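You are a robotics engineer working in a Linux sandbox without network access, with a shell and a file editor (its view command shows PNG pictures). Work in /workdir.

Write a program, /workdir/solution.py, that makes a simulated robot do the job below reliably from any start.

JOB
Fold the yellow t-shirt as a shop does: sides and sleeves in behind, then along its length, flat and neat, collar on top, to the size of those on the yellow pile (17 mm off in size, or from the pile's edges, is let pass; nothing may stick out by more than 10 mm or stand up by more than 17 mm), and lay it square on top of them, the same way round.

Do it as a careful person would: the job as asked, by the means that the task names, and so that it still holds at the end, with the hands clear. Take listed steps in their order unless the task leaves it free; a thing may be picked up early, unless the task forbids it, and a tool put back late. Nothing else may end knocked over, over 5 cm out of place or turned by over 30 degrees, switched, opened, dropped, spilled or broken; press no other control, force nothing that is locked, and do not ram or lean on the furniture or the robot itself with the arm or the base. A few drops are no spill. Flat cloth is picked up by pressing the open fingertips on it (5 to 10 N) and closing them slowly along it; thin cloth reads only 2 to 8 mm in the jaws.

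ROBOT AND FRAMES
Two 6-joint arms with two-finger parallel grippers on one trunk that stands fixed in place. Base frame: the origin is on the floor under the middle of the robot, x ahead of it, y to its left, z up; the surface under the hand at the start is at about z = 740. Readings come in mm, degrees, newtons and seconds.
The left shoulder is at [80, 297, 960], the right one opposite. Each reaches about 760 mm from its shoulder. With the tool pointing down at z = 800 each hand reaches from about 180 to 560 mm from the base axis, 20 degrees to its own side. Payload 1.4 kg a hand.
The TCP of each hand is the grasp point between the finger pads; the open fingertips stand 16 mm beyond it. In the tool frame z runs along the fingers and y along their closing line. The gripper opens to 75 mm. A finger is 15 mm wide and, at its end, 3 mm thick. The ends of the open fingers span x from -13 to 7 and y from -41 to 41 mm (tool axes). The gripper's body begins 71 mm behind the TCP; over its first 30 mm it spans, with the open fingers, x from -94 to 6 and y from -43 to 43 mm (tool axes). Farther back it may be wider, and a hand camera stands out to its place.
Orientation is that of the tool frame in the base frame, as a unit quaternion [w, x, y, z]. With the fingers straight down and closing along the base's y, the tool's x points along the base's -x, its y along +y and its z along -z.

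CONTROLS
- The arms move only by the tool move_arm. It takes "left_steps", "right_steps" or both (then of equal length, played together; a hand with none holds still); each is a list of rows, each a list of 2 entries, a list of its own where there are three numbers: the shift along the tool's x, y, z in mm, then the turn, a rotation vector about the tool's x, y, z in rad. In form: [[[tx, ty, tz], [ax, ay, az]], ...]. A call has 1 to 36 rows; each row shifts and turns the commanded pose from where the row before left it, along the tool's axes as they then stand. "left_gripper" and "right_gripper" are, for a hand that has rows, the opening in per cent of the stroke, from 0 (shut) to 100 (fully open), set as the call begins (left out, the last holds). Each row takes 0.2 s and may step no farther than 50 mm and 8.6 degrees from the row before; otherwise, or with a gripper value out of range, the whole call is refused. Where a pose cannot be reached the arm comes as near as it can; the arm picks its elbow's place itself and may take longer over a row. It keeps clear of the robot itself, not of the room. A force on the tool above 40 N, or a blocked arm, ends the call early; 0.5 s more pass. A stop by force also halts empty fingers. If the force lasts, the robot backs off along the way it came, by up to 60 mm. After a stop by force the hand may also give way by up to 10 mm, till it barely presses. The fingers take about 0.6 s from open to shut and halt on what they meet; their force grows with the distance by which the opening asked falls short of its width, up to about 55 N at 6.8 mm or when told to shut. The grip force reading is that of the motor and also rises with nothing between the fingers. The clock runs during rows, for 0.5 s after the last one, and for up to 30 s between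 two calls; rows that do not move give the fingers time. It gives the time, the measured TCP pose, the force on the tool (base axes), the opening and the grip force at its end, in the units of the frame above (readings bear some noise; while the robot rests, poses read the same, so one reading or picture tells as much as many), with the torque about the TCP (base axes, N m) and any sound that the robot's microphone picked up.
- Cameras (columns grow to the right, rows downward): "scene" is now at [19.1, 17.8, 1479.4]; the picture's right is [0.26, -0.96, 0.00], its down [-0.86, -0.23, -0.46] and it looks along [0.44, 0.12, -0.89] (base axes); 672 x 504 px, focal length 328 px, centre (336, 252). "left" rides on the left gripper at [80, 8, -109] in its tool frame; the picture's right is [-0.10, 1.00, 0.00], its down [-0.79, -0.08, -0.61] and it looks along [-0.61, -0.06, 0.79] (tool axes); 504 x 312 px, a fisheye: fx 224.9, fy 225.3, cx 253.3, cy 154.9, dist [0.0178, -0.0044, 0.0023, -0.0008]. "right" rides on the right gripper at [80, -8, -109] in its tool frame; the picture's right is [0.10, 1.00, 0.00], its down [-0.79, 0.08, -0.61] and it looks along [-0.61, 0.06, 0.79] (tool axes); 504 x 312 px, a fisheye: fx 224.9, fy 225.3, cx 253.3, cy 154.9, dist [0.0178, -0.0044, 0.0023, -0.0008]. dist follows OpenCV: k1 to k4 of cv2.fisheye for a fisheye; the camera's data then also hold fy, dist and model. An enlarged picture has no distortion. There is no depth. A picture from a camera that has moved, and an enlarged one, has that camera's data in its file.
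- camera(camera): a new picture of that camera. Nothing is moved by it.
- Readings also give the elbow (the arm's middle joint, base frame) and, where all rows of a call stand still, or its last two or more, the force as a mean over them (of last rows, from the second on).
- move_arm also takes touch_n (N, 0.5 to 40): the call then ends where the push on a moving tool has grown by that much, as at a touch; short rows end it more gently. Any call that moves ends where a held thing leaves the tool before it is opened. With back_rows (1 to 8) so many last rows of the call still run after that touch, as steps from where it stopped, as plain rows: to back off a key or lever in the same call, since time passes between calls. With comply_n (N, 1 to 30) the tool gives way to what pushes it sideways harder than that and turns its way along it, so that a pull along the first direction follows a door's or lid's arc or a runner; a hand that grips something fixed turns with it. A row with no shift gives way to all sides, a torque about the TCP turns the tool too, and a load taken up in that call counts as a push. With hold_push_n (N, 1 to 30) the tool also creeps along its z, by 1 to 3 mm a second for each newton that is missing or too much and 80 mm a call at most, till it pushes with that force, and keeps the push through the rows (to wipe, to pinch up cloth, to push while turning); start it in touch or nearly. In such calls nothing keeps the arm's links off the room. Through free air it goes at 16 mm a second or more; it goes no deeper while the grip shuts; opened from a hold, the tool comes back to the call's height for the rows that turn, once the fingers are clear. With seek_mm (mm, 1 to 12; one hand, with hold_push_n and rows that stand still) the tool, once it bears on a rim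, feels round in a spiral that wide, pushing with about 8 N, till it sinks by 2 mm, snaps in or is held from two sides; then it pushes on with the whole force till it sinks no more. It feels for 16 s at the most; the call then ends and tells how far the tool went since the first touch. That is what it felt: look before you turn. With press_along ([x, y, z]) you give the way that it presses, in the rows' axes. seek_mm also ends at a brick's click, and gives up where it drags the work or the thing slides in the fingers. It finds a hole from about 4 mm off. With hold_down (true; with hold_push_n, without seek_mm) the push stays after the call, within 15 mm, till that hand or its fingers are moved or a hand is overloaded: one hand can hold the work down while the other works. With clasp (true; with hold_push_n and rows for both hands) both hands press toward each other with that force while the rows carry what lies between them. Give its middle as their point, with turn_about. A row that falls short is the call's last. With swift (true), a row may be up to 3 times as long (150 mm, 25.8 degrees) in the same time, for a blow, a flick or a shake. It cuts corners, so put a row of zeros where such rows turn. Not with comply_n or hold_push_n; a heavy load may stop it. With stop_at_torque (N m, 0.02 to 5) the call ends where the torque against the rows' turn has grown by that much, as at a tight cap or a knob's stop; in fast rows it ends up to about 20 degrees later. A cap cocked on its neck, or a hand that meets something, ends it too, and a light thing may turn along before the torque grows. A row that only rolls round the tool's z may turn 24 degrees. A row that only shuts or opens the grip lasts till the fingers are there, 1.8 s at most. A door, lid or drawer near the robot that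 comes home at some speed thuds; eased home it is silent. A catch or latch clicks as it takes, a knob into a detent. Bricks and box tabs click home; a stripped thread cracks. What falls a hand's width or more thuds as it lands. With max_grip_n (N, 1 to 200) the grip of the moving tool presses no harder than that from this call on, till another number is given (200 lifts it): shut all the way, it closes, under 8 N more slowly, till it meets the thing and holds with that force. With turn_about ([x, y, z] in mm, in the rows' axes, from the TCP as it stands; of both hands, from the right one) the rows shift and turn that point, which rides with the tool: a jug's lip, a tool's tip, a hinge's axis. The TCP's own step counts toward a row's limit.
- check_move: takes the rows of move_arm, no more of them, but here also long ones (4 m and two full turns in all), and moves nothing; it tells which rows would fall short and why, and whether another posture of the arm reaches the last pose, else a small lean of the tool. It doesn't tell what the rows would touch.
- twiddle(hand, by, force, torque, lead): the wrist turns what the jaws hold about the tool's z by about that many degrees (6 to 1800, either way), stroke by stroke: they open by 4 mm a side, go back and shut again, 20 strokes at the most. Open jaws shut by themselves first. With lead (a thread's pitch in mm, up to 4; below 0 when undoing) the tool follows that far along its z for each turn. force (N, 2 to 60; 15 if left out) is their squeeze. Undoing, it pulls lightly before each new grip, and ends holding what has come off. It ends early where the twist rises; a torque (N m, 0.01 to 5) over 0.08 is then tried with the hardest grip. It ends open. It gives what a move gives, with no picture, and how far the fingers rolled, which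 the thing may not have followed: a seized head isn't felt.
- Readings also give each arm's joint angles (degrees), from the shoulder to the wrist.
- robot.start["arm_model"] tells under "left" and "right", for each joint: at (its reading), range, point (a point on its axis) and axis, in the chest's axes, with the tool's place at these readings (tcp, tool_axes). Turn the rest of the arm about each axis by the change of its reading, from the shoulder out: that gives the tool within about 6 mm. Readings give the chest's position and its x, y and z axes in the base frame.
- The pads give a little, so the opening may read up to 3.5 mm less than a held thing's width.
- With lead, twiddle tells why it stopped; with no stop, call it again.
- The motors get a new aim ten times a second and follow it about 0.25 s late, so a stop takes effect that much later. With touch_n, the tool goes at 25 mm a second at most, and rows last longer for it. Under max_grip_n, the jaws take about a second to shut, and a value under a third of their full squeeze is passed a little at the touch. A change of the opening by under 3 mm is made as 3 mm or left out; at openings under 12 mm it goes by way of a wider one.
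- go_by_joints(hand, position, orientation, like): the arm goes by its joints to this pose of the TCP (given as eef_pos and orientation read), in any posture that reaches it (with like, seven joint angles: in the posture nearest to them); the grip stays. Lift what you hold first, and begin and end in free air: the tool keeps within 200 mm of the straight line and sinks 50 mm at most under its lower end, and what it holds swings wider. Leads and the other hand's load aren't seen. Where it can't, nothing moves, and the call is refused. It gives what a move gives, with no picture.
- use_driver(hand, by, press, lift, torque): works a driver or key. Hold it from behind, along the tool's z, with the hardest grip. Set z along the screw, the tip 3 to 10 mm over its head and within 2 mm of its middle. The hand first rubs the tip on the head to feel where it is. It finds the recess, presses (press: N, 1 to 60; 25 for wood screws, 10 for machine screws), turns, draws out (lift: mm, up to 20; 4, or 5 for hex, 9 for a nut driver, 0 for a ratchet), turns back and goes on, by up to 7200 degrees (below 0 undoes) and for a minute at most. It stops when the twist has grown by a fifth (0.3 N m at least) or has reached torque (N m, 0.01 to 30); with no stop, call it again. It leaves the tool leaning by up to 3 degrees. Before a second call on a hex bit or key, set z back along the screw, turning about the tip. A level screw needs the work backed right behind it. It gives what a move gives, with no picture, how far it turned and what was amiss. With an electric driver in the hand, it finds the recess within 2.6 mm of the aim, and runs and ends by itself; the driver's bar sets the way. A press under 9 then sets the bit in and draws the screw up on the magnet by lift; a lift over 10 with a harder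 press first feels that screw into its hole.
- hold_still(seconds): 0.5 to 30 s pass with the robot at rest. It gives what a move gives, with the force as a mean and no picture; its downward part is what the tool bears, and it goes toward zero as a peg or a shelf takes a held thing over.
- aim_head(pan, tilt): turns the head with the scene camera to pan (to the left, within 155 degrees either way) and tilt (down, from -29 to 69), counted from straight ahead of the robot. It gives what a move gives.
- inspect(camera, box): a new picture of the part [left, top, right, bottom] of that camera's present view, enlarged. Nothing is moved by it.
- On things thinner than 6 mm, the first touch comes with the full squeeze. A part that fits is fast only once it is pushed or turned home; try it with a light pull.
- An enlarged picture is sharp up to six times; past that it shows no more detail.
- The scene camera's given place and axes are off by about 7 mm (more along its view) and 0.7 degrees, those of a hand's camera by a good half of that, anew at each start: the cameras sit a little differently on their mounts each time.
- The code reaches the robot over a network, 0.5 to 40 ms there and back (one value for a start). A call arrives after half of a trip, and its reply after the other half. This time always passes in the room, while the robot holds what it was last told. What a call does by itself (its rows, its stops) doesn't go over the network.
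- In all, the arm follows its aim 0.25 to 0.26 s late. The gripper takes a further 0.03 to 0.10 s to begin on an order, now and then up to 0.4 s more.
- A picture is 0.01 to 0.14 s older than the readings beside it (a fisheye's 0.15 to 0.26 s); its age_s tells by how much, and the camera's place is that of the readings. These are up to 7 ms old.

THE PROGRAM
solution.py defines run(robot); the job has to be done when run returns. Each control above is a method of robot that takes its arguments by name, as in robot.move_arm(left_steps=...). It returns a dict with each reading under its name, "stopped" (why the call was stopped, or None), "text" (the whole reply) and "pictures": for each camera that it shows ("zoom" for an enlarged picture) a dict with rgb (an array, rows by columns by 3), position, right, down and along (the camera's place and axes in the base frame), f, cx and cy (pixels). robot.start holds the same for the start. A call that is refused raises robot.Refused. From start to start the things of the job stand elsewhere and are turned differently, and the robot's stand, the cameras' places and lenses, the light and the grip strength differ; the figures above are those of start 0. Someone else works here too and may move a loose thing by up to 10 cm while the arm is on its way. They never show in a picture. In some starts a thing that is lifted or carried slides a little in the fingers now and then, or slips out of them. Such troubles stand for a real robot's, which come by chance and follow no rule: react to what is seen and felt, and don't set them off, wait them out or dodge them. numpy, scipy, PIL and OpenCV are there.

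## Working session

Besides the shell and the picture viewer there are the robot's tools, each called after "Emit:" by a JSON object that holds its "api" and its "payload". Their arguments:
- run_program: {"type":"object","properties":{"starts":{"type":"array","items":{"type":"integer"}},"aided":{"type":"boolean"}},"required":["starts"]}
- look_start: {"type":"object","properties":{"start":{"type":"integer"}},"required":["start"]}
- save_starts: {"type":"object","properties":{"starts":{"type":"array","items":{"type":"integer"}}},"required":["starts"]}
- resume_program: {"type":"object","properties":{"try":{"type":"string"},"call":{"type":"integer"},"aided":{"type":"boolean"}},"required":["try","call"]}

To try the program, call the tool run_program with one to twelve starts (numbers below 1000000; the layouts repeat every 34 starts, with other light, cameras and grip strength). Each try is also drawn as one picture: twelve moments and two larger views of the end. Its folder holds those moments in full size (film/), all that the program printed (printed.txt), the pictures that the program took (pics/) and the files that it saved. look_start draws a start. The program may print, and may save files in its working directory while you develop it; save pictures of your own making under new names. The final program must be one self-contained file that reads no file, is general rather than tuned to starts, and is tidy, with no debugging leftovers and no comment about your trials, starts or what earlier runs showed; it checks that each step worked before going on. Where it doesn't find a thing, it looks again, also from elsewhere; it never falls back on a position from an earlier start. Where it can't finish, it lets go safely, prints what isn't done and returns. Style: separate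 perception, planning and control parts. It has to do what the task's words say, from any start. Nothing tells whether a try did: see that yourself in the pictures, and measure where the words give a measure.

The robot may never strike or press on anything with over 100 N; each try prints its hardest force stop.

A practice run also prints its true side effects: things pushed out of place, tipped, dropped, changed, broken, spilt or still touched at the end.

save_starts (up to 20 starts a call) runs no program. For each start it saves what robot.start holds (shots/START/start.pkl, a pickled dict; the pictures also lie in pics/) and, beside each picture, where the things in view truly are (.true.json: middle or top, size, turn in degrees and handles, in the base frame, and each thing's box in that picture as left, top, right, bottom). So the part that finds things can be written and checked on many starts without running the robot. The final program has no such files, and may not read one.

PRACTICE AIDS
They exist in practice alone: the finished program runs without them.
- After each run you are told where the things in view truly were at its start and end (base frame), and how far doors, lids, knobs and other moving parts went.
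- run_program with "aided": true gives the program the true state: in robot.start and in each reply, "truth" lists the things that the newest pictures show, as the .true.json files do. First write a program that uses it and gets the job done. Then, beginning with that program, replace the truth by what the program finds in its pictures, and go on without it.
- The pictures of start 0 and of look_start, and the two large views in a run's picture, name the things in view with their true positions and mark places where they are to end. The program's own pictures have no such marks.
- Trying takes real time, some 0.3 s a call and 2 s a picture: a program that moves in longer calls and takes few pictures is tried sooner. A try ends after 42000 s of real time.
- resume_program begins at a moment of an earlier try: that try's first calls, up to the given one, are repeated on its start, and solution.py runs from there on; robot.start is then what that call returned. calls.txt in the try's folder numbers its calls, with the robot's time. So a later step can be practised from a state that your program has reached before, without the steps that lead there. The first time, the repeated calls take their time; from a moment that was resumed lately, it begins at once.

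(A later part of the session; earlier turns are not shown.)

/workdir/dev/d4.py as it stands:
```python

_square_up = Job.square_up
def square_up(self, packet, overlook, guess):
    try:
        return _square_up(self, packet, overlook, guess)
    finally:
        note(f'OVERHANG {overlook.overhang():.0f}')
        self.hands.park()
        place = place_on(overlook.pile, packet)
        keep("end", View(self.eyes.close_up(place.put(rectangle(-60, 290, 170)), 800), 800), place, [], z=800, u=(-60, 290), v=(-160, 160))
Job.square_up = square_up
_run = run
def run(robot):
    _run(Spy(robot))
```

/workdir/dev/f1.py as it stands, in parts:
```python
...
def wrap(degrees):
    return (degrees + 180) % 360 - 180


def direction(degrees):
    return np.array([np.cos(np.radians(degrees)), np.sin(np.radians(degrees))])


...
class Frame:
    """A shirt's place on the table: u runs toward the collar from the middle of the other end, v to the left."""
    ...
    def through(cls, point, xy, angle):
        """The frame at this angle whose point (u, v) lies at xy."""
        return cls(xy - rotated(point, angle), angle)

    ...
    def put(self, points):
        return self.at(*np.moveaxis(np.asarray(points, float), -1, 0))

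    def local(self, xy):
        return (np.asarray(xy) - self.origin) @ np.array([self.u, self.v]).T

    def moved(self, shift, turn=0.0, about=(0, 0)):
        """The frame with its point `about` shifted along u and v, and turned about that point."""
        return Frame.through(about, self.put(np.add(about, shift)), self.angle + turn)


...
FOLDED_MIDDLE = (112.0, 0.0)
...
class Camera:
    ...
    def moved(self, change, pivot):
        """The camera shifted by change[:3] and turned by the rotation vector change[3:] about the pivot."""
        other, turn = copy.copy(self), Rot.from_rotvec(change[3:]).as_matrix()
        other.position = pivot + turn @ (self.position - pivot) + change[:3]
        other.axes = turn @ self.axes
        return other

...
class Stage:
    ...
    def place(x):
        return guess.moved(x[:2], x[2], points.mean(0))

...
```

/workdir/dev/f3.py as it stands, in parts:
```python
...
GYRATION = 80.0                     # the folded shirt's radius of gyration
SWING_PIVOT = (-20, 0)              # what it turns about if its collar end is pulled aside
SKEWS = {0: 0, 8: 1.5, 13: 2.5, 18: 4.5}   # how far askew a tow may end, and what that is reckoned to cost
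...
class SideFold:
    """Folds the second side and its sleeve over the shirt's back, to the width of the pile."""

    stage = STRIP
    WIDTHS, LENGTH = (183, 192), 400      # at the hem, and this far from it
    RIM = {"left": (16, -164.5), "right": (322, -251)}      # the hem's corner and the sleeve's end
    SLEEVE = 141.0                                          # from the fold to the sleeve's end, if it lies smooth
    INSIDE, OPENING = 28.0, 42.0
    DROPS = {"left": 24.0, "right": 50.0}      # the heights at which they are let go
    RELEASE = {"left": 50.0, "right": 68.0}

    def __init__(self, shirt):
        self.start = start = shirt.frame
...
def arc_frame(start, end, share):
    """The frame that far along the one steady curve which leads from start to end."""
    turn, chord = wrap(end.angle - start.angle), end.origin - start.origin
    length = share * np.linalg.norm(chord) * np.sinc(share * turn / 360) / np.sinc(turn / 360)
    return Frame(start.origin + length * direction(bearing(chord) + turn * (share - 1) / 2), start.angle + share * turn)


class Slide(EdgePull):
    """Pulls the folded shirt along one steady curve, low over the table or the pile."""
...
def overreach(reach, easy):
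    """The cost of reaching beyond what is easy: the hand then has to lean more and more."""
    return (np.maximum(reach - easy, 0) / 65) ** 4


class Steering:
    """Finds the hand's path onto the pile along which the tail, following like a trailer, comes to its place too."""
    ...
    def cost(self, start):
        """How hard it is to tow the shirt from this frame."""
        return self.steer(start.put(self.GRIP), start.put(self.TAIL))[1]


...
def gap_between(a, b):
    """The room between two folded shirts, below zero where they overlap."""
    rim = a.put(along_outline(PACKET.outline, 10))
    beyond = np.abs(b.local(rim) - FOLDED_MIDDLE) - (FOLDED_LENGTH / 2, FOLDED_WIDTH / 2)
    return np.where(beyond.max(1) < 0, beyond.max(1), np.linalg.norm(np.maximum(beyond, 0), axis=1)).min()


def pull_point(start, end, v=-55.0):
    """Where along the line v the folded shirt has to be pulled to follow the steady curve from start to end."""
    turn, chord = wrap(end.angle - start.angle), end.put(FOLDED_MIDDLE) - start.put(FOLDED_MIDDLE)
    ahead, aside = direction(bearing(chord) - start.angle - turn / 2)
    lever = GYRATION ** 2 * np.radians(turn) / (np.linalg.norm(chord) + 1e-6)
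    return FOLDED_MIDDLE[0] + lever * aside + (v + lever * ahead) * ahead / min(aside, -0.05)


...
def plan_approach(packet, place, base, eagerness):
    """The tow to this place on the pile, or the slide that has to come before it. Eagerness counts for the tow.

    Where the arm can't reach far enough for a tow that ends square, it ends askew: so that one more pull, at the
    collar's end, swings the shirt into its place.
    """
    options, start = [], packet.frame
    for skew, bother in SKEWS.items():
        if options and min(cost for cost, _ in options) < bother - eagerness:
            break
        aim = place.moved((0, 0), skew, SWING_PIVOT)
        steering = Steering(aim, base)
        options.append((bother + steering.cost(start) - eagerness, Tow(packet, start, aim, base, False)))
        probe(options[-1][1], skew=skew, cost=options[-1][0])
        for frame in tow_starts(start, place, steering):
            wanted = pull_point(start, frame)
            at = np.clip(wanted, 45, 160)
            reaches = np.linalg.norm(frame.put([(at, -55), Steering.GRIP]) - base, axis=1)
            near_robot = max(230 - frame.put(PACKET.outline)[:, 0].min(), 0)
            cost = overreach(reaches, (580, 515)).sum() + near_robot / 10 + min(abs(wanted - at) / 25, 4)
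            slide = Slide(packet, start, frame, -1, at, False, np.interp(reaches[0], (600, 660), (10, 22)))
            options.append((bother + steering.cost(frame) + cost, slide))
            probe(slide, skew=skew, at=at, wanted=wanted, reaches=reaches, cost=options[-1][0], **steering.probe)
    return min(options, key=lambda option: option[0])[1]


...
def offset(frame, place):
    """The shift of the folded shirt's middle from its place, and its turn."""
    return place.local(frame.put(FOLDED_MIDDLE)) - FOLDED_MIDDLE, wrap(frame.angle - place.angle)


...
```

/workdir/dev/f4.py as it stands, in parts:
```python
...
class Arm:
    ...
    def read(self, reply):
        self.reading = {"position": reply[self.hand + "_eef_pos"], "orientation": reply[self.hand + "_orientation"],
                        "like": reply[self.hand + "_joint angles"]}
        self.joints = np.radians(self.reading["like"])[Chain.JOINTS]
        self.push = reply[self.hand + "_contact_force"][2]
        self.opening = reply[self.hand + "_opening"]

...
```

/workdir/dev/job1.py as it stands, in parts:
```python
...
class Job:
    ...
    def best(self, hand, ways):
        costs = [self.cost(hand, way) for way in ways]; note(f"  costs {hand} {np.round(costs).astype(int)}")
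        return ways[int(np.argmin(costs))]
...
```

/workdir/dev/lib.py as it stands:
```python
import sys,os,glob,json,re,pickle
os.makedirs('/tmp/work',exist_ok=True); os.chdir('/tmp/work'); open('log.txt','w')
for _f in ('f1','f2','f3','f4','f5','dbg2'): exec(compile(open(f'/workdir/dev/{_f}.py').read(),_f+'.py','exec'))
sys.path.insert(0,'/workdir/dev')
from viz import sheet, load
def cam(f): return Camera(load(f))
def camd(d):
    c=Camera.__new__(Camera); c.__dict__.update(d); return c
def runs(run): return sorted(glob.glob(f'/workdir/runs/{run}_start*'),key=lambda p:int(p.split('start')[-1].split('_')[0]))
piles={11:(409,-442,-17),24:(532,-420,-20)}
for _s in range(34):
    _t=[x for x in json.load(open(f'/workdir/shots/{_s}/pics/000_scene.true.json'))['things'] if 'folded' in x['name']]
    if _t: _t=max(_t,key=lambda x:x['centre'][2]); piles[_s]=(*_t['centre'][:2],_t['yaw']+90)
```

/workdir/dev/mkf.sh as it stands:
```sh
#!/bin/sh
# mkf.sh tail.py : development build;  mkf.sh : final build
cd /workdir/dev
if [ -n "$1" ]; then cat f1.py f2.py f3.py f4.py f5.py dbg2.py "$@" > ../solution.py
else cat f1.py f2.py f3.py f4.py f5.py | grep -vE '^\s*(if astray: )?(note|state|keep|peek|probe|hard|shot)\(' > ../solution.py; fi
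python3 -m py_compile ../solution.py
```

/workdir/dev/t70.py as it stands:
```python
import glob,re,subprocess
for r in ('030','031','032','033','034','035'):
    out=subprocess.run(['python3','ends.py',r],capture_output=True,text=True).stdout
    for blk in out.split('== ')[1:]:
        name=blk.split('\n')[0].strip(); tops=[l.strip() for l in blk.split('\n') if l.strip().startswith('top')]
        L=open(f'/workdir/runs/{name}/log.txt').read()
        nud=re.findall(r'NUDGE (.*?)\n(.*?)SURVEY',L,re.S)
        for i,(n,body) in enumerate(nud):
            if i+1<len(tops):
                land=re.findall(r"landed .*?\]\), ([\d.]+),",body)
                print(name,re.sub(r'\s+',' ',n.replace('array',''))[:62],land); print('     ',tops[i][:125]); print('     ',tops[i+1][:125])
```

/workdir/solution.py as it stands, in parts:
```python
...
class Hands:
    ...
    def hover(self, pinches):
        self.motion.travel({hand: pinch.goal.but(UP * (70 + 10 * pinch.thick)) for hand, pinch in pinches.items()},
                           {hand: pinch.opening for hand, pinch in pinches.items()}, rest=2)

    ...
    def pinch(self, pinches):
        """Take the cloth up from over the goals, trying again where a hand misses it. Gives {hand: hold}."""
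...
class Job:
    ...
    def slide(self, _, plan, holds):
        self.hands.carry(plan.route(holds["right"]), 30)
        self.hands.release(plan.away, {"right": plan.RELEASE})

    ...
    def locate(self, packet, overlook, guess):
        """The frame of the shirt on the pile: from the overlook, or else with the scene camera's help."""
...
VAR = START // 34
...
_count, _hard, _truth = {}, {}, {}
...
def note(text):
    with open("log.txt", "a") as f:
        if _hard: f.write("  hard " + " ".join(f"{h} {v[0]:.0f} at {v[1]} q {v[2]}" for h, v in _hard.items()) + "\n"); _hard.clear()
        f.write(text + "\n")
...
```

```bash
cd /workdir/dev; cat t60.py; python3 t70.py | grep -A2 -E "^03[45].*side -1 at \[1[67]"
```

```text
exec(open('/workdir/dev/lib.py').read())
import time
base=np.array([60.,-300])
class P: 
    length=229
    def side_at(s,side,u): return 94.5*side
P=P()
for k in sorted(piles):
  x,y,a=piles[k]; place=Frame.through(FOLDED_MIDDLE,np.array([x,y]),a); P.frame=Frame.through(FOLDED_MIDDLE,np.array([422.,52]),24)
  t=time.time(); p=plan_approach(P,place,base,2.5); t=time.time()-t
  o=f"{k} {piles[k]} {type(p).__name__} skew {p.probe['skew']} cost {p.probe['cost']} t {t:.1f}"
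  if isinstance(p,Slide):
    o+=f" at {p.probe['at']}/{p.probe['wanted']:.0f} r {p.probe['reaches'].round()} {p.probe['reach']:.0f} slip {p.probe['slip'].round()} to {p.end.put(FOLDED_MIDDLE)} {p.end.angle:.0f}"; P.frame=p.end; p=plan_approach(P,place,base,6.5); o+=f" | {type(p).__name__} {p.probe}"
  if 0:
    n=plan_nudge(P,p.place,place,base); o+=f" | {type(n).__name__} {p.place.local(n.pinches['right'].goal.tip[:2])} -> {offset(n.end,place)}"
  print(o)
034_start2298 side -1 at [160. -78.1] by (([-11.4, -89.3]), -30.051252531807 ['5.0']
      top 34 mid 1 c [-44.  77.] corners (-69,-51,25) (89,82,14) (-17,199,-30) (-164,87,-25) neck [ 52. 148.] -6 | survey [-34, 77,
      top 36 mid 4 c [-31.  44.] corners (-82,-70,18) (105,-45,12) (-19,178,-40) (-149,94,-8) neck [96. 38.] 1 | survey [-12, 28, 1
034_start2298 side -1 at [170. -77.1] by (([ 1.4, -35. ]), -12.9267874149551 ['5.0']
      top 36 mid 4 c [-31.  44.] corners (-82,-70,18) (105,-45,12) (-19,178,-40) (-149,94,-8) neck [96. 38.] 1 | survey [-12, 28, 1
      top 45 mid 7 c [-26.  29.] corners (-86,-75,13) (116,-61,13) (-19,176,-40) (-133,104,-5) neck [103. -12.] 1 | survey [-2, -4,
034_start2302 side -1 at [170. -81.1] by (([-31.6, -81.1]), -42.577926150659 ['3.6', '3.5']
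      top 32 mid 0 c [-40.  77.] corners (-66,-51,15) (99,79,2) (-13,191,-16) (-156,87,-26) neck [ 58. 138.] -11 | survey [-36, 72,
      top 33 mid -1 c [-39.  77.] corners (-65,-51,15) (103,68,0) (-13,190,-16) (-156,88,-25) neck [ 56. 126.] -31 | survey [-31, 7
034_start2302 side -1 at [170. -81.1] by (([-29.4, -78.7]), -41.020197145147 ['3.4', '3.4']
      top 33 mid -1 c [-39.  77.] corners (-65,-51,15) (103,68,0) (-13,190,-16) (-156,88,-25) neck [ 56. 126.] -31 | survey [-31, 7
      top 30 mid -1 c [-38.  77.] corners (-65,-51,15) (104,70,-2) (-13,190,-15) (-156,88,-24) neck [ 57. 126.] -32 | survey [-30, 
034_start2302 side -1 at [170. -81.1] by (([-28.7, -77.9]), -40.500954143310 ['3.6', '3.2']
      top 30 mid -1 c [-38.  77.] corners (-65,-51,15) (104,70,-2) (-13,190,-15) (-156,88,-24) neck [ 57. 126.] -32 | survey [-30, 
      top 29 mid -1 c [-36.  77.] corners (-65,-51,15) (112,76,1) (-0,185,-31) (-156,93,-18) neck [ 62. 122.] -32 | survey [-24, 71
034_start2302 side -1 at [170. -81.1] by (([-26.7, -75.4]), -38.943225137798 ['3.1', '2.7']
      top 29 mid -1 c [-36.  77.] corners (-65,-51,15) (112,76,1) (-0,185,-31) (-156,93,-18) neck [ 62. 122.] -32 | survey [-24, 71
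      top 29 mid 0 c [-35.  76.] corners (-65,-51,15) (111,77,1) (-10,187,-40) (-155,97,-11) neck [ 61. 116.] -32 | survey [-25, 71
034_start2308 side -1 at [170. -79.1] by (([-14.9, -88.8]), -36.625897675706 ['6.0']
      top 30 mid -2 c [-37.  78.] corners (-59,-52,16) (105,53,5) (-0,203,-28) (-155,96,-32) neck [ 65. 115.] -21 | survey [-35, 80
      top 30 mid 3 c [-20.  54.] corners (-81,-62,6) (103,-26,8) (54,154,-21) (-128,124,-10) neck [98. 57.] 9 | survey [4, 8, 0] sl
034_start2310 side -1 at [165. -79.1] by (([ -1.7, -56. ]), -19.995263225246 ['8.0']
      top 38 mid 9 c [-25.  42.] corners (-88,-79,15) (116,-12,5) (52,152,-10) (-145,98,-1) neck [92. 85.] -1 | survey [-21, 44, 20
      top 38 mid 13 c [-14.   1.] corners (-114,-89,7) (99,-100,4) (65,109,-11) (-107,93,29) neck [107.   1.] 1 | survey [-1, -2, -
034_start2332 side -1 at [170. -76.1] by (([-34.6, -84.2]), -44.654898158008 ['4.9']
      top 34 mid 0 c [-35.  80.] corners (-65,-48,17) (108,60,7) (2,202,-12) (-157,88,-22) neck [ 60. 127.] -27 | survey [-38, 77, 
      top 44 mid 7 c [-16.  41.] corners (-79,-66,8) (111,-57,12) (-10,190,-40) (-122,111,8) neck [105.  -5.] 1 | survey [5, 2, -6]
034_start2336 side -1 at [170. -73.1] by (([-19.6, -97. ]), -40.503933900192 ['7.9']
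      top 35 mid -2 c [-47.  84.] corners (-62,-47,9) (95,106,-7) (-12,211,-41) (-171,87,-31) neck [ 52. 144.] -31 | survey [-40, 8
      top 37 mid -3 c [-37.  91.] corners (-41,-44,9) (105,115,-22) (-17,220,-41) (-168,87,-14) neck [ 40. 152.] -32 | survey [15, 
--
034_start2342 side -1 at [170. -76.1] by (([ -7.4, -72.6]), -29.300718140564 ['7.0']
      top 34 mid 3 c [-39.  57.] corners (-84,-69,15) (99,32,8) (16,173,-33) (-153,87,-22) neck [ 64. 100.] -7 | survey [-35, 59, 3
      top 40 mid 11 c [-22.  24.] corners (-101,-77,19) (114,-37,14) (36,134,-32) (-122,109,1) neck [96. 14.] 1 | survey [-4, 9, -5
--
035_start2366 side -1 at [170. -83.1] by (([ -0.2, -47. ]), -18.097502380937 ['5.6']
      top 37 mid 10 c [-23.  43.] corners (-91,-69,20) (108,-12,0) (58,150,-10) (-131,99,6) neck [96. 72.] 1 | survey [-19, 34, 19]
      top 43 mid 14 c [-10.  15.] corners (-107,-70,16) (100,-81,6) (100,86,31) (-99,102,21) neck [109.   6.] 1 | survey [3, 4, -8]
--
035_start2370 side -1 at [170. -76.1] by (([ 14. , -33.2]), -7.0072747966686 ['5.8']
      top 38 mid 13 c [-25.  28.] corners (-93,-78,23) (105,-45,7) (55,131,14) (-131,94,1) neck [86. 43.] 1 | survey [-21, 23, 18] 
      top 43 mid 13 c [-7. 10.] corners (-85,-89,7) (122,-71,7) (77,105,22) (-114,85,30) neck [106.  13.] 1 | survey [1, 10, 13] sl
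035_start2370 side -1 at [170. -76.1] by (([ -0.9, -17. ]), -6.2309160220476 ['8.0']
      top 43 mid 13 c [-7. 10.] corners (-85,-89,7) (122,-71,7) (77,105,22) (-114,85,30) neck [106.  13.] 1 | survey [1, 10, 13] sl
      top 44 mid 13 c [-7.  5.] corners (-87,-90,5) (112,-86,8) (65,110,-8) (-109,87,30) neck [107.  -5.] 1 | survey [1, 4, 13] sla
035_start2370 side -1 at [170. -76.1] by (([-0.2, -9. ]), -2.076972007349212 ['9.0']
      top 44 mid 13 c [-7.  5.] corners (-87,-90,5) (112,-86,8) (65,110,-8) (-109,87,30) neck [107.  -5.] 1 | survey [1, 4, 13] sla
      top 44 mid 13 c [-5.  1.] corners (-89,-90,5) (116,-85,9) (70,105,-2) (-104,86,32) neck [108. -12.] 1 | survey [4, -1, 13] sl
--
035_start2376 side -1 at [170. -78.1] by (([ -3.6, -30.8]), -13.500318047770 ['7.9']
      top 36 mid 11 c [-15.  26.] corners (-85,-83,19) (122,-41,4) (63,136,7) (-130,86,15) neck [106.  57.] 1 | survey [-7, 22, 17]
      top 36 mid 12 c [-13.   9.] corners (-103,-86,16) (106,-84,3) (87,99,22) (-111,95,13) neck [109.  14.] 1 | survey [-3, 5, 2] 
035_start2378 side -1 at [170. -78.1] by (([ 10.2, -22.8]), -4.5208224494636 ['6.0']
      top 38 mid 10 c [-25.  26.] corners (-95,-84,12) (109,-43,2) (59,125,13) (-139,93,7) neck [98. 44.] 1 | survey [-11, 16, 6] s
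      top 34 mid 11 c [-20.  17.] corners (-98,-87,9) (109,-66,4) (70,111,12) (-132,93,12) neck [103.  24.] 1 | survey [-8, 8, -2] 
035_start2400 side -1 at [170. -79.1] by (([ 8.3, -41.2]), -12.2982402409294 ['3.6', '3.4']
      top 38 mid 8 c [-28.  40.] corners (-91,-79,7) (106,-1,15) (27,152,-40) (-149,92,-7) neck [82. 82.] 2 | survey [-20, 30, 14] 
      top 32 mid 8 c [-28.  40.] corners (-90,-79,6) (108,-9,1) (31,148,-36) (-148,93,-1) neck [84. 78.] 2 | survey [-16, 17, 1] sl
035_start2400 side -1 at [165. -80.1] by (([ 19.2, -21.7]), 0.0) ['1.1', '0.0']
      top 32 mid 8 c [-28.  40.] corners (-90,-79,6) (108,-9,1) (31,148,-36) (-148,93,-1) neck [84. 78.] 2 | survey [-16, 17, 1] sl
      top 30 mid 7 c [-28.  40.] corners (-91,-78,6) (108,-7,1) (30,149,-35) (-149,91,1) neck [83. 80.] 2 | survey [-11, 16, 2] sla
035_start2400 side -1 at [170. -79.1] by (([ 13.5, -19.9]), -2.1730040766208 ['0.0', '1.7']
      top 30 mid 7 c [-28.  40.] corners (-91,-78,6) (108,-7,1) (30,149,-35) (-149,91,1) neck [83. 80.] 2 | survey [-11, 16, 2] sla
      top 31 mid 8 c [-26.  36.] corners (-93,-79,5) (109,-18,1) (36,145,-27) (-146,91,6) neck [87. 70.] 1 | survey [-7, 18, 0] sla
--
035_start2404 side -1 at [170. -76.1] by (([ 8.3, -41.2]), -12.2982402409294 ['7.1']
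      top 33 mid 11 c [-25.  32.] corners (-95,-81,16) (100,-39,10) (51,141,5) (-140,92,2) neck [90. 45.] 2 | survey [-17, 33, 16] 
      top 46 mid 12 c [-18.  22.] corners (-97,-85,10) (93,-76,8) (64,115,10) (-123,97,6) neck [102.   4.] 5 | survey [0, 11, 2] sl
035_start2410 side -1 at [170. -75.1] by (([ -0.2, -47. ]), -18.097502380937 ['6.4']
      top 38 mid 10 c [-23.  36.] corners (-94,-81,17) (105,-41,8) (55,140,5) (-133,102,2) neck [96. 46.] 1 | survey [-19, 34, 18] 
      top 38 mid 12 c [-18.  10.] corners (-109,-84,12) (77,-101,0) (88,82,27) (-106,107,9) neck [100. -25.] 1 | survey [-5, 4, -4]
035_start2412 side -1 at [170. -69.1] by (([ 8.6, -44.2]), -13.2953948550588 ['9.0']
      top 34 mid 10 c [-21.  38.] corners (-93,-71,13) (115,-29,1) (46,147,3) (-133,97,12) neck [98. 69.] 1 | survey [-18, 35, 17] 
      top 37 mid 13 c [-2.  9.] corners (-97,-77,12) (124,-61,15) (91,93,25) (-95,94,15) neck [118.   6.] 0 | survey [15, 5, 0] sla
```

```bash
cd /workdir/dev; sed -e 's/^for k in sorted(piles):/SWING_PIVOT=eval(sys.argv[1]); SKEWS=eval(sys.argv[2])\nfor k in eval(sys.argv[3]):/' -e 's/if 0:/if 1:/' t60.py > t71.py; for p in "(-20,0)" "(130,0)" "(240,0)"; do echo "pivot $p"; python3 t71.py "$p" "{0:0,8:1.5,13:2.5,18:4.5}" "(20,24,30,32,11,10,2,26,27)" | cut -c1-260; done
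```

```text
pivot (-20,0)
20 (526.0, -349.0, -16.0) Slide skew 13 cost 8.3 t 4.1 at 160.0/183 r [650. 541.] 541 slip [ 31.  34.  28.  16.  -4. -25.] to [ 670.5 -158.7] -13 | Tow {'skew': 18, 'cost': -0.5} | Slide [160.  -78.6] -> (array([ 0.9, -5.6]), -0.04817054662092346)
24 (532, -420, -20) Slide skew 13 cost 8.8 t 4.0 at 160.0/171 r [659. 550.] 550 slip [ 31.  34.  28.  16.  -4. -25.] to [ 689.4 -240.2] -17 | Tow {'skew': 18, 'cost': -0.5} | Slide [160.  -78.6] -> (array([ 0.9, -5.6]), -0.04817054662092346)
30 (484.0, -344.0, -20.0) Slide skew 13 cost 5.1 t 4.0 at 160.0/182 r [640. 533.] 533 slip [12. 13. 12. 10.  6.  3.] to [ 667.6 -179.6] -17 | Tow {'skew': 13, 'cost': -3.0} | Slide [160.  -78.6] -> (array([ 0.6, -5.1]), 0.1084496095564873)
32 (452.0, -307.0, -12.0) Slide skew 8 cost 3.4 t 4.0 at 160.0/178 r [634. 524.] 524 slip [ 19.  12.   6.  -0.  -6. -10.] to [ 636.5 -112.5] -4 | Tow {'skew': 8, 'cost': -4.3} | Slide [160.  -78.6] -> (array([ 0.4, -4.6]), 0.26506976573389807)
11 (409, -442, -17) Slide skew 0 cost 0.7 t 3.1 at 137.9/138 r [625. 541.] 541 slip [  4.  -1.  -6. -12. -18. -21.] to [ 651.3 -254.8] 8 | Tow {'skew': 0, 'cost': -6.1} | Slide [50.  78.6] -> (array([-0.,  5.]), 0.0)
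10 (317.0, -292.0, 30.0) Tow skew 0 cost -1.0 t 2.1 | Slide [50.  78.6] -> (array([0., 5.]), 0.0)
2 (404.0, -302.0, -13.0) Slide skew 0 cost 1.5 t 3.1 at 132.5/132 r [614. 540.] 540 slip [ -2. -10. -20. -27. -31. -30.] to [602.1 -87.5] 32 | Tow {'skew': 0, 'cost': -5.1} | Slide [50.  78.6] -> (array([-0.,  5.]), 0.0)
26 (308.0, -332.0, 14.0) Tow skew 0 cost -0.2 t 2.1 | Slide [50.  78.6] -> (array([0., 5.]), 0.0)
27 (406.0, -446.0, 0.0) Slide skew 0 cost 0.3 t 3.1 at 122.4/122 r [591. 531.] 531 slip [-24. -18. -13.  -9.  -6.  -3.] to [ 617.1 -220.7] 25 | Tow {'skew': 0, 'cost': -6.2} | Slide [50.  78.6] -> (array([0., 5.]), 0.0)
pivot (130,0)
20 (526.0, -349.0, -16.0) Slide skew 18 cost 10.3 t 4.5 at 140.7/141 r [649. 565.] 570 slip [ 36.  16.  -4. -24. -35. -37.] to [ 638.8 -104.5] 27 | Tow {'skew': 18, 'cost': 2.2} | Slide [50.  78.6] -> (array([-2.2,  5. ]), 14.669682815802105)
24 (532, -420, -20) Slide skew 18 cost 10.5 t 3.7 at 134.5/134 r [648. 572.] 583 slip [ 36.  16.  -4. -24. -35. -37.] to [ 661.5 -183.9] 23 | Tow {'skew': 18, 'cost': 2.2} | Slide [50.  78.6] -> (array([-2.2,  5. ]), 14.669682815802105)
30 (484.0, -344.0, -20.0) Slide skew 8 cost 6.8 t 3.5 at 160.0/184 r [646. 539.] 539 slip [ 33.  32.  24.  10.  -9. -27.] to [ 673.4 -177.1] -17 | Tow {'skew': 13, 'cost': -2.0} | Slide [50.  78.6] -> (array([-1.6,  5.7]), 10.224735679835078)
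32 (452.0, -307.0, -12.0) Slide skew 13 cost 3.7 t 3.4 at 137.5/138 r [624. 543.] 543 slip [ 11.  -1. -12. -21. -26. -27.] to [602.1 -70.4] 31 | Tow {'skew': 13, 'cost': -3.1} | Slide [50.  78.6] -> (array([-1.6,  5.7]), 10.224735679835078)
11 (409, -442, -17) Slide skew 0 cost 0.7 t 2.6 at 137.9/138 r [625. 541.] 541 slip [  4.  -1.  -6. -12. -18. -21.] to [ 651.3 -254.8] 8 | Tow {'skew': 0, 'cost': -6.1} | Slide [50.  78.6] -> (array([-0.,  5.]), 0.0)
10 (317.0, -292.0, 30.0) Tow skew 0 cost -1.0 t 1.7 | Slide [50.  78.6] -> (array([0., 5.]), 0.0)
2 (404.0, -302.0, -13.0) Slide skew 0 cost 1.5 t 2.5 at 132.5/132 r [614. 540.] 540 slip [ -2. -10. -20. -27. -31. -30.] to [602.1 -87.5] 32 | Tow {'skew': 0, 'cost': -5.1} | Slide [50.  78.6] -> (array([-0.,  5.]), 0.0)
26 (308.0, -332.0, 14.0) Tow skew 0 cost -0.2 t 1.6 | Slide [50.  78.6] -> (array([0., 5.]), 0.0)
27 (406.0, -446.0, 0.0) Slide skew 0 cost 0.3 t 2.4 at 122.4/122 r [591. 531.] 531 slip [-24. -18. -13.  -9.  -6.  -3.] to [ 617.1 -220.7] 25 | Tow {'skew': 0, 'cost': -6.2} | Slide [50.  78.6] -> (array([0., 5.]), 0.0)
pivot (240,0)
20 (526.0, -349.0, -16.0) Slide skew 18 cost 9.3 t 3.4 at 124.7/125 r [642. 584.] 590 slip [ 21.   4. -13. -28. -35. -34.] to [ 634.4 -103.7] 42 | Tow {'skew': 18, 'cost': 0.7} | Slide [60.  78.6] -> (array([-0.5,  4.9]), -0.6211283417517564)
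24 (532, -420, -20) Slide skew 18 cost 10.2 t 3.3 at 120.9/121 r [643. 592.] 603 slip [ 21.   4. -13. -28. -35. -34.] to [ 657.3 -182.8] 38 | Tow {'skew': 18, 'cost': 0.9} | Slide [60.  78.6] -> (array([-0.5,  4.9]), -0.6211283417517564)
30 (484.0, -344.0, -20.0) Slide skew 13 cost 6.4 t 3.5 at 136.4/136 r [639. 560.] 560 slip [ 26.   8. -11. -27. -35. -35.] to [ 634.5 -116.9] 28 | Tow {'skew': 13, 'cost': -1.0} | Slide [60.  78.6] -> (array([-0.4,  5. ]), -0.5003180477700084)
32 (452.0, -307.0, -12.0) Slide skew 8 cost 4.0 t 4.0 at 128.3/128 r [638. 574.] 574 slip [ -6. -11. -17. -23. -28. -30.] to [619.2 -75.4] 41 | Tow {'skew': 8, 'cost': -3.8} | Slide [60.  78.6] -> (array([-0.3,  5.1]), -0.37950775378828894)
11 (409, -442, -17) Slide skew 0 cost 0.7 t 3.3 at 137.9/138 r [625. 541.] 541 slip [  4.  -1.  -6. -12. -18. -21.] to [ 651.3 -254.8] 8 | Tow {'skew': 0, 'cost': -6.1} | Slide [50.  78.6] -> (array([0., 5.]), 0.0)
10 (317.0, -292.0, 30.0) Tow skew 0 cost -1.0 t 2.2 | Slide [50.  78.6] -> (array([0., 5.]), 0.0)
2 (404.0, -302.0, -13.0) Slide skew 0 cost 1.5 t 3.3 at 132.5/132 r [614. 540.] 540 slip [ -2. -10. -20. -27. -31. -30.] to [602.1 -87.5] 32 | Tow {'skew': 0, 'cost': -5.1} | Slide [50.  78.6] -> (array([-0.,  5.]), 0.0)
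26 (308.0, -332.0, 14.0) Tow skew 0 cost -0.2 t 1.6 | Slide [50.  78.6] -> (array([0., 5.]), 0.0)
27 (406.0, -446.0, 0.0) Slide skew 0 cost 0.3 t 3.4 at 122.4/122 r [591. 531.] 531 slip [-24. -18. -13.  -9.  -6.  -3.] to [ 617.1 -220.7] 25 | Tow {'skew': 0, 'cost': -6.2} | Slide [50.  78.6] -> (array([0., 5.]), 0.0)
```

```bash
cd /workdir/dev; cat > t72.py <<'E'
exec(open('/workdir/dev/lib.py').read())
base=np.array([60.,-300])
def starts(start, place, steering):
    for turn in range(-20, 46, 5):
        for way in range(16, 101, 7):
            for distance in range(200, 440, 10):
                grip = steering.goal + distance * direction(steering.end.angle + way)
                frame = Frame.through(Steering.GRIP, grip, steering.end.angle + turn)
                passing = (gap_between(arc_frame(start, frame, share), place) > 14 for share in (0.7, 0.8, 0.9))
                if gap_between(frame, place) > 22 and all(passing):
                    yield frame
                    break
for k in eval(sys.argv[1]):
  x,y,a=piles[k]; place=Frame.through(FOLDED_MIDDLE,np.array([x,y]),a); start=Frame.through(FOLDED_MIDDLE,np.array([422.,52]),24)
  print('layout',k)
  for skew in (0,6,12,18):
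    for du,dv in ((0,25),(0,0),(0,-25),(0,-50),(-25,0),(-25,-25)):
        aim=place.moved((du,dv),skew,FOLDED_MIDDLE); st=Steering(aim,base); best=[]
        for frame in starts(start,place,st):
            wanted = pull_point(start, frame); at = np.clip(wanted, 45, 160)
            reaches = np.linalg.norm(frame.put([(at, -55), Steering.GRIP]) - base, axis=1)
            c1=overreach(reaches, (580, 515)).sum() + min(abs(wanted - at) / 25, 4)
            if c1>25: continue
            c2=st.cost(frame); best.append((c1+c2,c1,reaches,frame,dict(st.probe),wanted))
        c,c1,r,f,p,w=min(best,key=lambda b:b[0])
        print(f"  skew {skew} off {du},{dv}: {c:.1f} ({c1:.1f}) r {r.round()} {p['reach']:.0f} at {w:.0f} slip {p['slip'].round()} miss {p['miss']} start {place.local(f.origin).round()} {wrap(f.angle-place.angle):.0f}",flush=True)
E
python3 t72.py "(20,)" > /tmp/l20.txt & python3 t72.py "(30,)" > /tmp/l30.txt; wait; cat /tmp/l20.txt /tmp/l30.txt
```

```text
layout 20
  skew 0 off 0,25: 12.2 (8.9) r [682. 580.] 580 at 207 slip [ 30.  34.  28.  15.  -3. -24.] miss 1.1 start [145. 228.] -10
  skew 0 off 0,0: 19.0 (15.7) r [699. 597.] 597 at 208 slip [ 29.  32.  27.  15.  -2. -21.] miss 0.5 start [164. 226.] -10
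  skew 0 off 0,-25: 20.3 (6.5) r [677. 569.] 569 at 188 slip [ 49.  43.  30.   9. -20. -41.] miss 3.7 start [123. 213.] 0
  skew 0 off 0,-50: 20.7 (12.7) r [691. 609.] 609 at 142 slip [ 22.  11.  -3. -21. -38. -44.] miss 1.6 start [120. 183.] 45
  skew 0 off -25,0: 10.7 (7.5) r [679. 574.] 574 at 198 slip [ 32.  31.  23.  10.  -8. -26.] miss 0.3 start [133. 223.] -5
  skew 0 off -25,-25: 14.7 (4.1) r [669. 571.] 571 at 150 slip [ 35.  19.   1. -21. -40. -46.] miss 4.0 start [ 83. 198.] 35
  skew 6 off 0,25: 8.4 (4.9) r [667. 562.] 562 at 195 slip [ 30.  34.  28.  15.  -3. -24.] miss 1.6 start [118. 222.] -4
  skew 6 off 0,0: 11.7 (8.5) r [683. 577.] 577 at 197 slip [ 29.  32.  27.  15.  -2. -22.] miss 0.7 start [135. 222.] -4
  skew 6 off 0,-25: 14.9 (3.6) r [666. 571.] 577 at 149 slip [ 41.  23.   4. -20. -40. -46.] miss 2.6 start [ 83. 194.] 36
  skew 6 off 0,-50: 12.1 (5.1) r [671. 583.] 586 at 144 slip [ 33.  17.   0. -19. -37. -43.] miss 0.8 start [ 94. 189.] 41
  skew 6 off -25,0: 6.9 (3.7) r [659. 554.] 554 at 194 slip [ 29.  32.  27.  15.  -2. -22.] miss 0.7 start [110. 222.] -4
  skew 6 off -25,-25: 8.7 (5.3) r [666. 595.] 594 at 134 slip [ 16.   2. -14. -29. -37. -37.] miss 1.0 start [102. 179.] 51
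  skew 12 off 0,25: 6.1 (2.5) r [652. 544.] 544 at 183 slip [ 31.  34.  28.  16.  -4. -25.] miss 2.1 start [ 93. 213.] 2
  skew 12 off 0,0: 7.3 (4.1) r [663. 557.] 557 at 192 slip [ 34.  33.  26.  16.   3. -12.] miss 1.4 start [113. 219.] -3
  skew 12 off 0,-25: 8.6 (4.9) r [663. 594.] 595 at 133 slip [ 21.   5. -13. -29. -36. -36.] miss 2.6 start [101. 178.] 52
  skew 12 off 0,-50: 8.1 (1.8) r [651. 565.] 576 at 142 slip [ 38.  20.   2. -18. -35. -40.] miss 0.9 start [ 70. 193.] 42
  skew 12 off -25,0: 5.0 (1.8) r [642. 535.] 534 at 183 slip [ 30.  33.  28.  15.  -3. -23.] miss 0.9 start [ 82. 214.] 2
  skew 12 off -25,-25: 4.8 (1.8) r [649. 571.] 572 at 137 slip [ 26.   8. -11. -27. -35. -35.] miss -0.5 start [ 76. 186.] 47
  skew 18 off 0,25: 4.6 (1.8) r [640. 534.] 534 at 188 slip [30. 32. 29. 21. 11. -2.] miss 0.3 start [ 85. 219.] -2
  skew 18 off 0,0: 5.8 (2.5) r [655. 545.] 545 at 177 slip [ 30.  33.  28.  15.  -3. -23.] miss 0.9 start [ 85. 213.] 8
  skew 18 off 0,-25: 4.6 (1.5) r [645. 570.] 577 at 135 slip [ 32.  11. -10. -27. -34. -34.] miss 0.6 start [ 76. 182.] 48
  skew 18 off 0,-50: 4.0 (1.7) r [639. 581.] 583 at 124 slip [ 17.   3. -11. -24. -33. -35.] miss -0.1 start [ 87. 170.] 58
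  skew 18 off -25,0: 3.0 (1.5) r [641. 575.] 575 at 129 slip [ 11.  -2. -15. -26. -32. -32.] miss 0.4 start [ 80. 175.] 53
  skew 18 off -25,-25: 3.3 (0.4) r [631. 548.] 548 at 139 slip [ 31.  14.  -3. -19. -30. -34.] miss 1.7 start [ 52. 189.] 43
layout 30
  skew 0 off 0,25: 6.2 (2.8) r [645. 546.] 546 at 203 slip [ 30.  34.  28.  15.  -3. -24.] miss 1.1 start [145. 228.] -10
  skew 0 off 0,0: 7.8 (4.6) r [662. 562.] 562 at 205 slip [ 29.  32.  27.  15.  -2. -21.] miss 0.5 start [164. 226.] -10
  skew 0 off 0,-25: 10.9 (7.0) r [670. 579.] 579 at 222 slip [30. 33. 30. 21.  8. -6.] miss 0.8 start [197. 230.] -20
  skew 0 off 0,-50: 10.7 (4.1) r [668. 576.] 576 at 147 slip [ 27.  13.  -2. -20. -37. -42.] miss 2.0 start [122. 191.] 40
  skew 0 off -25,0: 5.4 (2.3) r [642. 540.] 540 at 195 slip [ 32.  31.  23.  10.  -8. -26.] miss 0.3 start [133. 223.] -5
  skew 0 off -25,-25: 6.5 (3.9) r [664. 556.] 556 at 183 slip [ 33.  24.  14.  -0. -15. -27.] miss 0.4 start [139. 212.] 5
  skew 6 off 0,25: 5.1 (1.7) r [631. 529.] 529 at 192 slip [ 30.  34.  28.  15.  -3. -24.] miss 1.6 start [118. 222.] -4
  skew 6 off 0,0: 5.7 (2.5) r [646. 543.] 543 at 194 slip [ 29.  32.  27.  15.  -2. -22.] miss 0.7 start [135. 222.] -4
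  skew 6 off 0,-25: 6.8 (3.4) r [659. 584.] 584 at 135 slip [ 16.   2. -14. -29. -37. -37.] miss 1.0 start [127. 179.] 51
  skew 6 off 0,-50: 7.6 (1.1) r [643. 559.] 559 at 140 slip [ 27.  13.  -2. -20. -37. -42.] miss 2.0 start [ 97. 191.] 46
  skew 6 off -25,0: 4.5 (3.6) r [661. 554.] 554 at 187 slip [15. 11.  8.  5.  2.  1.] miss 0.4 start [143. 214.] 1
  skew 6 off -25,-25: 3.9 (1.3) r [645. 562.] 562 at 139 slip [ 21.   4. -13. -28. -35. -34.] miss 0.7 start [102. 187.] 46
  skew 12 off 0,25: 3.5 (2.4) r [650. 544.] 544 at 185 slip [12. 13. 12. 10.  7.  3.] miss -0.9 start [129. 215.] 2
  skew 12 off 0,0: 4.6 (1.3) r [630. 524.] 524 at 183 slip [ 30.  33.  28.  15.  -3. -23.] miss 0.9 start [107. 214.] 2
  skew 12 off 0,-25: 4.1 (1.1) r [643. 562.] 562 at 138 slip [ 26.   8. -11. -27. -35. -35.] miss -0.5 start [101. 186.] 47
  skew 12 off 0,-50: 3.4 (1.3) r [638. 574.] 574 at 128 slip [ 14.  -0. -15. -27. -33. -33.] miss 0.2 start [114. 172.] 57
  skew 12 off -25,0: 2.4 (0.8) r [634. 563.] 563 at 132 slip [  9.  -6. -20. -30. -33. -30.] miss 0.8 start [104. 175.] 52
  skew 12 off -25,-25: 2.9 (0.3) r [629. 540.] 540 at 142 slip [ 29.  11.  -7. -22. -32. -34.] miss -0.1 start [ 78. 193.] 42
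  skew 18 off 0,25: 2.3 (1.5) r [645. 535.] 535 at 173 slip [16. 13.  9.  4. -0. -4.] miss 0.3 start [103. 210.] 13
  skew 18 off 0,0: 2.4 (0.8) r [635. 565.] 565 at 131 slip [ 11.  -2. -15. -26. -32. -32.] miss 0.4 start [105. 175.] 53
  skew 18 off 0,-25: 2.6 (1.2) r [630. 578.] 578 at 120 slip [ -2. -10. -20. -27. -31. -30.] miss 0.7 start [120. 161.] 63
  skew 18 off 0,-50: 2.2 (0.2) r [619. 550.] 550 at 130 slip [ 19.   6.  -7. -20. -30. -33.] miss 0.5 start [ 86. 177.] 53
  skew 18 off -25,0: 1.3 (0.4) r [630. 543.] 543 at 141 slip [  7.   2.  -4. -13. -23. -30.] miss 0.4 start [ 82. 189.] 43
  skew 18 off -25,-25: 1.2 (0.4) r [626. 556.] 556 at 130 slip [  4.  -6. -14. -21. -25. -25.] miss -0.0 start [ 95. 176.] 53
```

```bash
cd /workdir/dev; python3 - <<'E'
f3=open('f3.py').read()
f3=f3.replace("WIDTHS, LENGTH = (183, 192), 400","WIDTHS, LENGTH = (188, 196), 400")
f3=f3.replace("SWING_PIVOT = (-20, 0)              # what it turns about if its collar end is pulled aside","SWING_PIVOT = (240, 0)              # what it turns about if its folded end is pulled aside")
f3=f3.replace('''it ends askew: so that one more pull, at the
    collar's end, swings the shirt into its place.''','''it ends askew: so that one more pull, at the
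    folded end, swings the shirt into its place.''')
open('f3.py','w').write(f3)
d=open('d4.py').read()
d=d.replace('''        return _square_up(self, packet, overlook, guess)
''','''        found = _square_up(self, packet, overlook, guess)
        if _count.get("survey", 0) > 1:
            plan = Slide(packet, found, found.moved((-11, -7)), -1, 50, True)
            note(f"NUDGE side -1 at flatten by {offset(plan.end, found)}")
            self.hands.hover(plan.pinches)
            self.slide(packet, plan, self.hands.pinch(plan.pinches))
            found = self.locate(packet, overlook, plan.end)
        return found
''')
d="if VAR % 2: SWING_PIVOT = (140, 0)\n"+d
open('d4.py','w').write(d)
E
cat d4.py | head -5; sed -i '1i\\' d4.py; sh mkf.sh d4.py; grep -n "^START\|^VAR" fake2.py ../solution.py; (timeout 500 python3 fake2.py 20 > /tmp/f20.txt 2>&1 &) ; timeout 500 python3 fake2.py 30 > /tmp/f30.txt 2>&1; sleep 15; grep -E "PLAN|leg to|SURVEY|NUDGE|WORLD|Error|hard|SHORT" /tmp/f20.txt /tmp/f30.txt | cut -c1-250 | tail -60; python3 ends.py 034 | grep -E "==|slab" | sed -e 's/corners.*|//' | awk '/==/{printf "\n%s",$0; next} {printf " | %s %s %s %s %s", $(NF-4),$(NF-3),$(NF-2),$(NF-1),$NF}'
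```

```text
if VAR % 2: SWING_PIVOT = (140, 0)

_square_up = Job.square_up
def square_up(self, packet, overlook, guess):
    try:
../solution.py:2076:START = int(os.getcwd().split("start")[-1].split("_")[0]) if "start" in os.path.basename(os.getcwd()) else 0
../solution.py:2077:VAR = START // 34

== 034_start2279 | 3] slab [0. 0.] 0
== 034_start2283 | 1] slab [0. 0.] 0
== 034_start2289 | -4] slab [0. 0.] 1
== 034_start2293 | -1] slab [-0. -1.] 0
== 034_start2298 | 30] slab [0. 0.] 0 | 13] slab [0. 0.] 0 | 0] slab [0. 0.] 0
== 034_start2302 | slab [ 0. -5.] 3 | slab [ 0. -5.] 3 | slab [ 0. -5.] 3 | slab [ 0. -5.] 3 | slab [ 0. -5.] 3
== 034_start2308 | 37] slab [-1. -1.] 1 | slab [ 3. -29.] -14
== 034_start2310 | 20] slab [0. 0.] 0 | -3] slab [0. 0.] 0
== 034_start2332 | slab [ 0. -7.] 3 | slab [ 0. -7.] 3
== 034_start2336 | 40] slab [0. 0.] 0 | 1] slab [-37. -63.] -49 | -1] slab [-38. -65.] -48
== 034_start2342 | 36] slab [-0. -2.] 0 | -5] slab [-0. -2.] 0 | -21] slab [-0. -2.] 0 | 2] slab [-0. -2.] 0 | 21] slab [-0. -2.] 0
== 034_start2344 | 12] slab [0. 0.] 0 | 2] slab [1. 0.] 0
```

```bash
cd /workdir/dev; tail -3 /tmp/f20.txt; tail -3 /tmp/f30.txt; for k in 20 30; do grep -E "PLAN|leg to|SURVEY|NUDGE|WORLD|Error|hard|SHORT" /tmp/fake_start$k/log.txt | cut -c1-260 | tail -24; echo; done
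```

```text
/workdir/solution.py:1472: RuntimeWarning: invalid value encountered in divide
  keeps = (lead * way > 0) & (np.abs(np.abs(lead) / band - 1.1) < 0.5) & (len(postures) <= 4)
start 20 t 192.4 calls 108 cpu 46
/workdir/solution.py:1472: RuntimeWarning: invalid value encountered in divide
  keeps = (lead * way > 0) & (np.abs(np.abs(lead) / band - 1.1) < 0.5) & (len(postures) <= 4)
start 30 t 206.8 calls 118 cpu 48
PLAN Slide {'skew': 18, 'at': 133.1, 'wanted': 133.1, 'reaches': array([648.4, 583.1]), 'cost': 9.6, 'miss': 0.7, 'slip': array([ 20.6,   4.2, -13.1, -27.5, -34.9, -34.5]), 'bows': array([-150., -100.]), 'reach': 588.2} to [ 632.7 -101.2] 42
  hard right 27 at [ 691. -134.  755.] q [ 12.  78.  32.  32.  72. -24.]
  hard right 44 at [ 723. -170.  835.] q [  9.  71.  32.  32.  74. -26.]
PLAN Tow {'skew': 18, 'cost': 0.8} to [ 511.9 -394.6] 2
  leg to 210 hand [181.4 238.9] tail [ 71.  323.5] dist 216 cost 7.1 {'miss': 3.1, 'slip': array([ 33. ,  15. ,  -4.6, -25.2, -39.3, -42.3]), 'bows': array([-150., -130.]), 'reach': 571.3}
  leg to 165 hand [191.5  85.2] tail [ 95.2 102.2] dist 158 cost 1.1 {'miss': -1.5, 'slip': array([-29.7, -32.2, -31.5, -27. , -19.2,  -8.5]), 'bows': array([-13.7,  18.3]), 'reach': 566.5}
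  leg to 125 hand [152.1  63.9] tail [104.3 109.4] dist 207 cost 0.7 {'miss': -0.6, 'slip': array([-32.7, -31.9, -28.5, -22.9, -15.3,  -6.1]), 'bows': array([ 0. , 16.2]), 'reach': 531.3}
  leg to 90 hand [114.4  50.4] tail [104.3 109.4] dist 241 cost 0.2 {'miss': -0.0, 'slip': array([-25.1, -20.4, -17.6, -16.6, -17.4, -19.6]), 'bows': array([ 0. , -7.1]), 'reach': 497.3}
  leg to 14 hand [82.8 35.2] tail [55.2 52.3] dist 198 cost 0.1 {'miss': -0.0, 'slip': array([-21.8, -17.5, -15.4, -15.3, -17.1, -20.7]), 'bows': array([ 0., -6.]), 'reach': 470.7}
  WORLD (array([ -6.8, -50.9]), 12.351361815539434)
SURVEY (array([ -7.5, -29.7]), 12.400746961162326) misfit [19.8 44.5]
NUDGE side 1 at [55.  79.1] by (array([ 3.1, 28.8]), -12.246972870921354)
  WORLD (array([-3.1, -3.9]), 0.19008503434375257)
SURVEY (array([ 4.2, -6.7]), 0.2989129401227615) misfit [4.5 7.1]
NUDGE side -1 at flatten by (array([-11.,  -7.]), 0.0)
  WORLD (array([  4.5, -22.1]), -1.8387881557503647)
SURVEY (array([ 11.5, -25.4]), -1.9498638978251392) misfit [13.4 27.7]

PLAN Slide {'skew': 13, 'at': 147.9, 'wanted': 147.9, 'reaches': array([645.5, 559.4]), 'cost': 7.3, 'miss': 2.6, 'slip': array([ 21.4,   4.8, -13.2, -28.6, -36.5, -36.1]), 'bows': array([-150., -100.]), 'reach': 559.4} to [ 625.6 -114.1] 33
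  hard right 23 at [ 692. -150.  755.] q [ 10.  78.  33.  33.  72. -17.]
  hard right 37 at [ 718. -190.  835.] q [  6.  70.  33.  34.  73. -19.]
PLAN Tow {'skew': 13, 'cost': -0.8} to [ 466.7 -377.6] -7
  leg to 210 hand [181.  236.4] tail [ 60.4 323.4] dist 216 cost 8.1 {'miss': 1.6, 'slip': array([ 30.3,  13.8,  -4.8, -25.8, -41.3, -44.9]), 'bows': array([-150., -140.]), 'reach': 539.2}
  leg to 165 hand [193.3  81.8] tail [105.4 112.6] dist 174 cost 1.9 {'miss': -1.2, 'slip': array([-40.9, -37.7, -32.4, -24.6, -14.6,  -2.8]), 'bows': array([ 0. , 27.5]), 'reach': 527.1}
  leg to 125 hand [150.8  67. ] tail [105.3 112.6] dist 209 cost 0.5 {'miss': -0.4, 'slip': array([-30.7, -28.3, -24.9, -20.6, -15.5,  -9.7]), 'bows': array([0. , 8.1]), 'reach': 484.8}
  leg to 90 hand [113.8  51.8] tail [74.7 70.6] dist 192 cost 0.2 {'miss': -0.5, 'slip': array([-24.1, -23.6, -21.6, -18.3, -13.8,  -8.1]), 'bows': array([0. , 7.1]), 'reach': 448.7}
  leg to 14 hand [81.4 38.4] tail [57.6 50.9] dist 198 cost 0.1 {'miss': -0.6, 'slip': array([-18.9, -19.9, -19. , -16.3, -12. ,  -6.2]), 'bows': array([0., 6.]), 'reach': 417.6}
  WORLD (array([ -2.4, -34.9]), 17.29389980760544)
SURVEY (array([ -0.4, -19.4]), 17.79188812648013) misfit [18.  40.7]
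NUDGE side 1 at [50.  79.1] by (array([ 3.6, 29.8]), -13.87632160082461)
  WORLD (array([-10.7,  12.2]), 2.955226030298121)
SURVEY (array([-6.7, 10.8]), 3.707196918060788) misfit [10.4 15.2]
NUDGE side -1 at [170.  -79.1] by (array([  7.6, -16.3]), -2.938534592151399)
  WORLD (array([  0.7, -10. ]), 0.25776400939381006)
SURVEY (array([  7.4, -12.2]), 0.20518633530494412) misfit [ 7.6 12.4]
NUDGE side -1 at flatten by (array([-11.,  -7.]), 0.0)
  WORLD (array([  0.5, -20. ]), -1.333534043905729)
SURVEY (array([  7.4, -22.6]), -1.3458910586544164) misfit [ 8.7 24.2]
```

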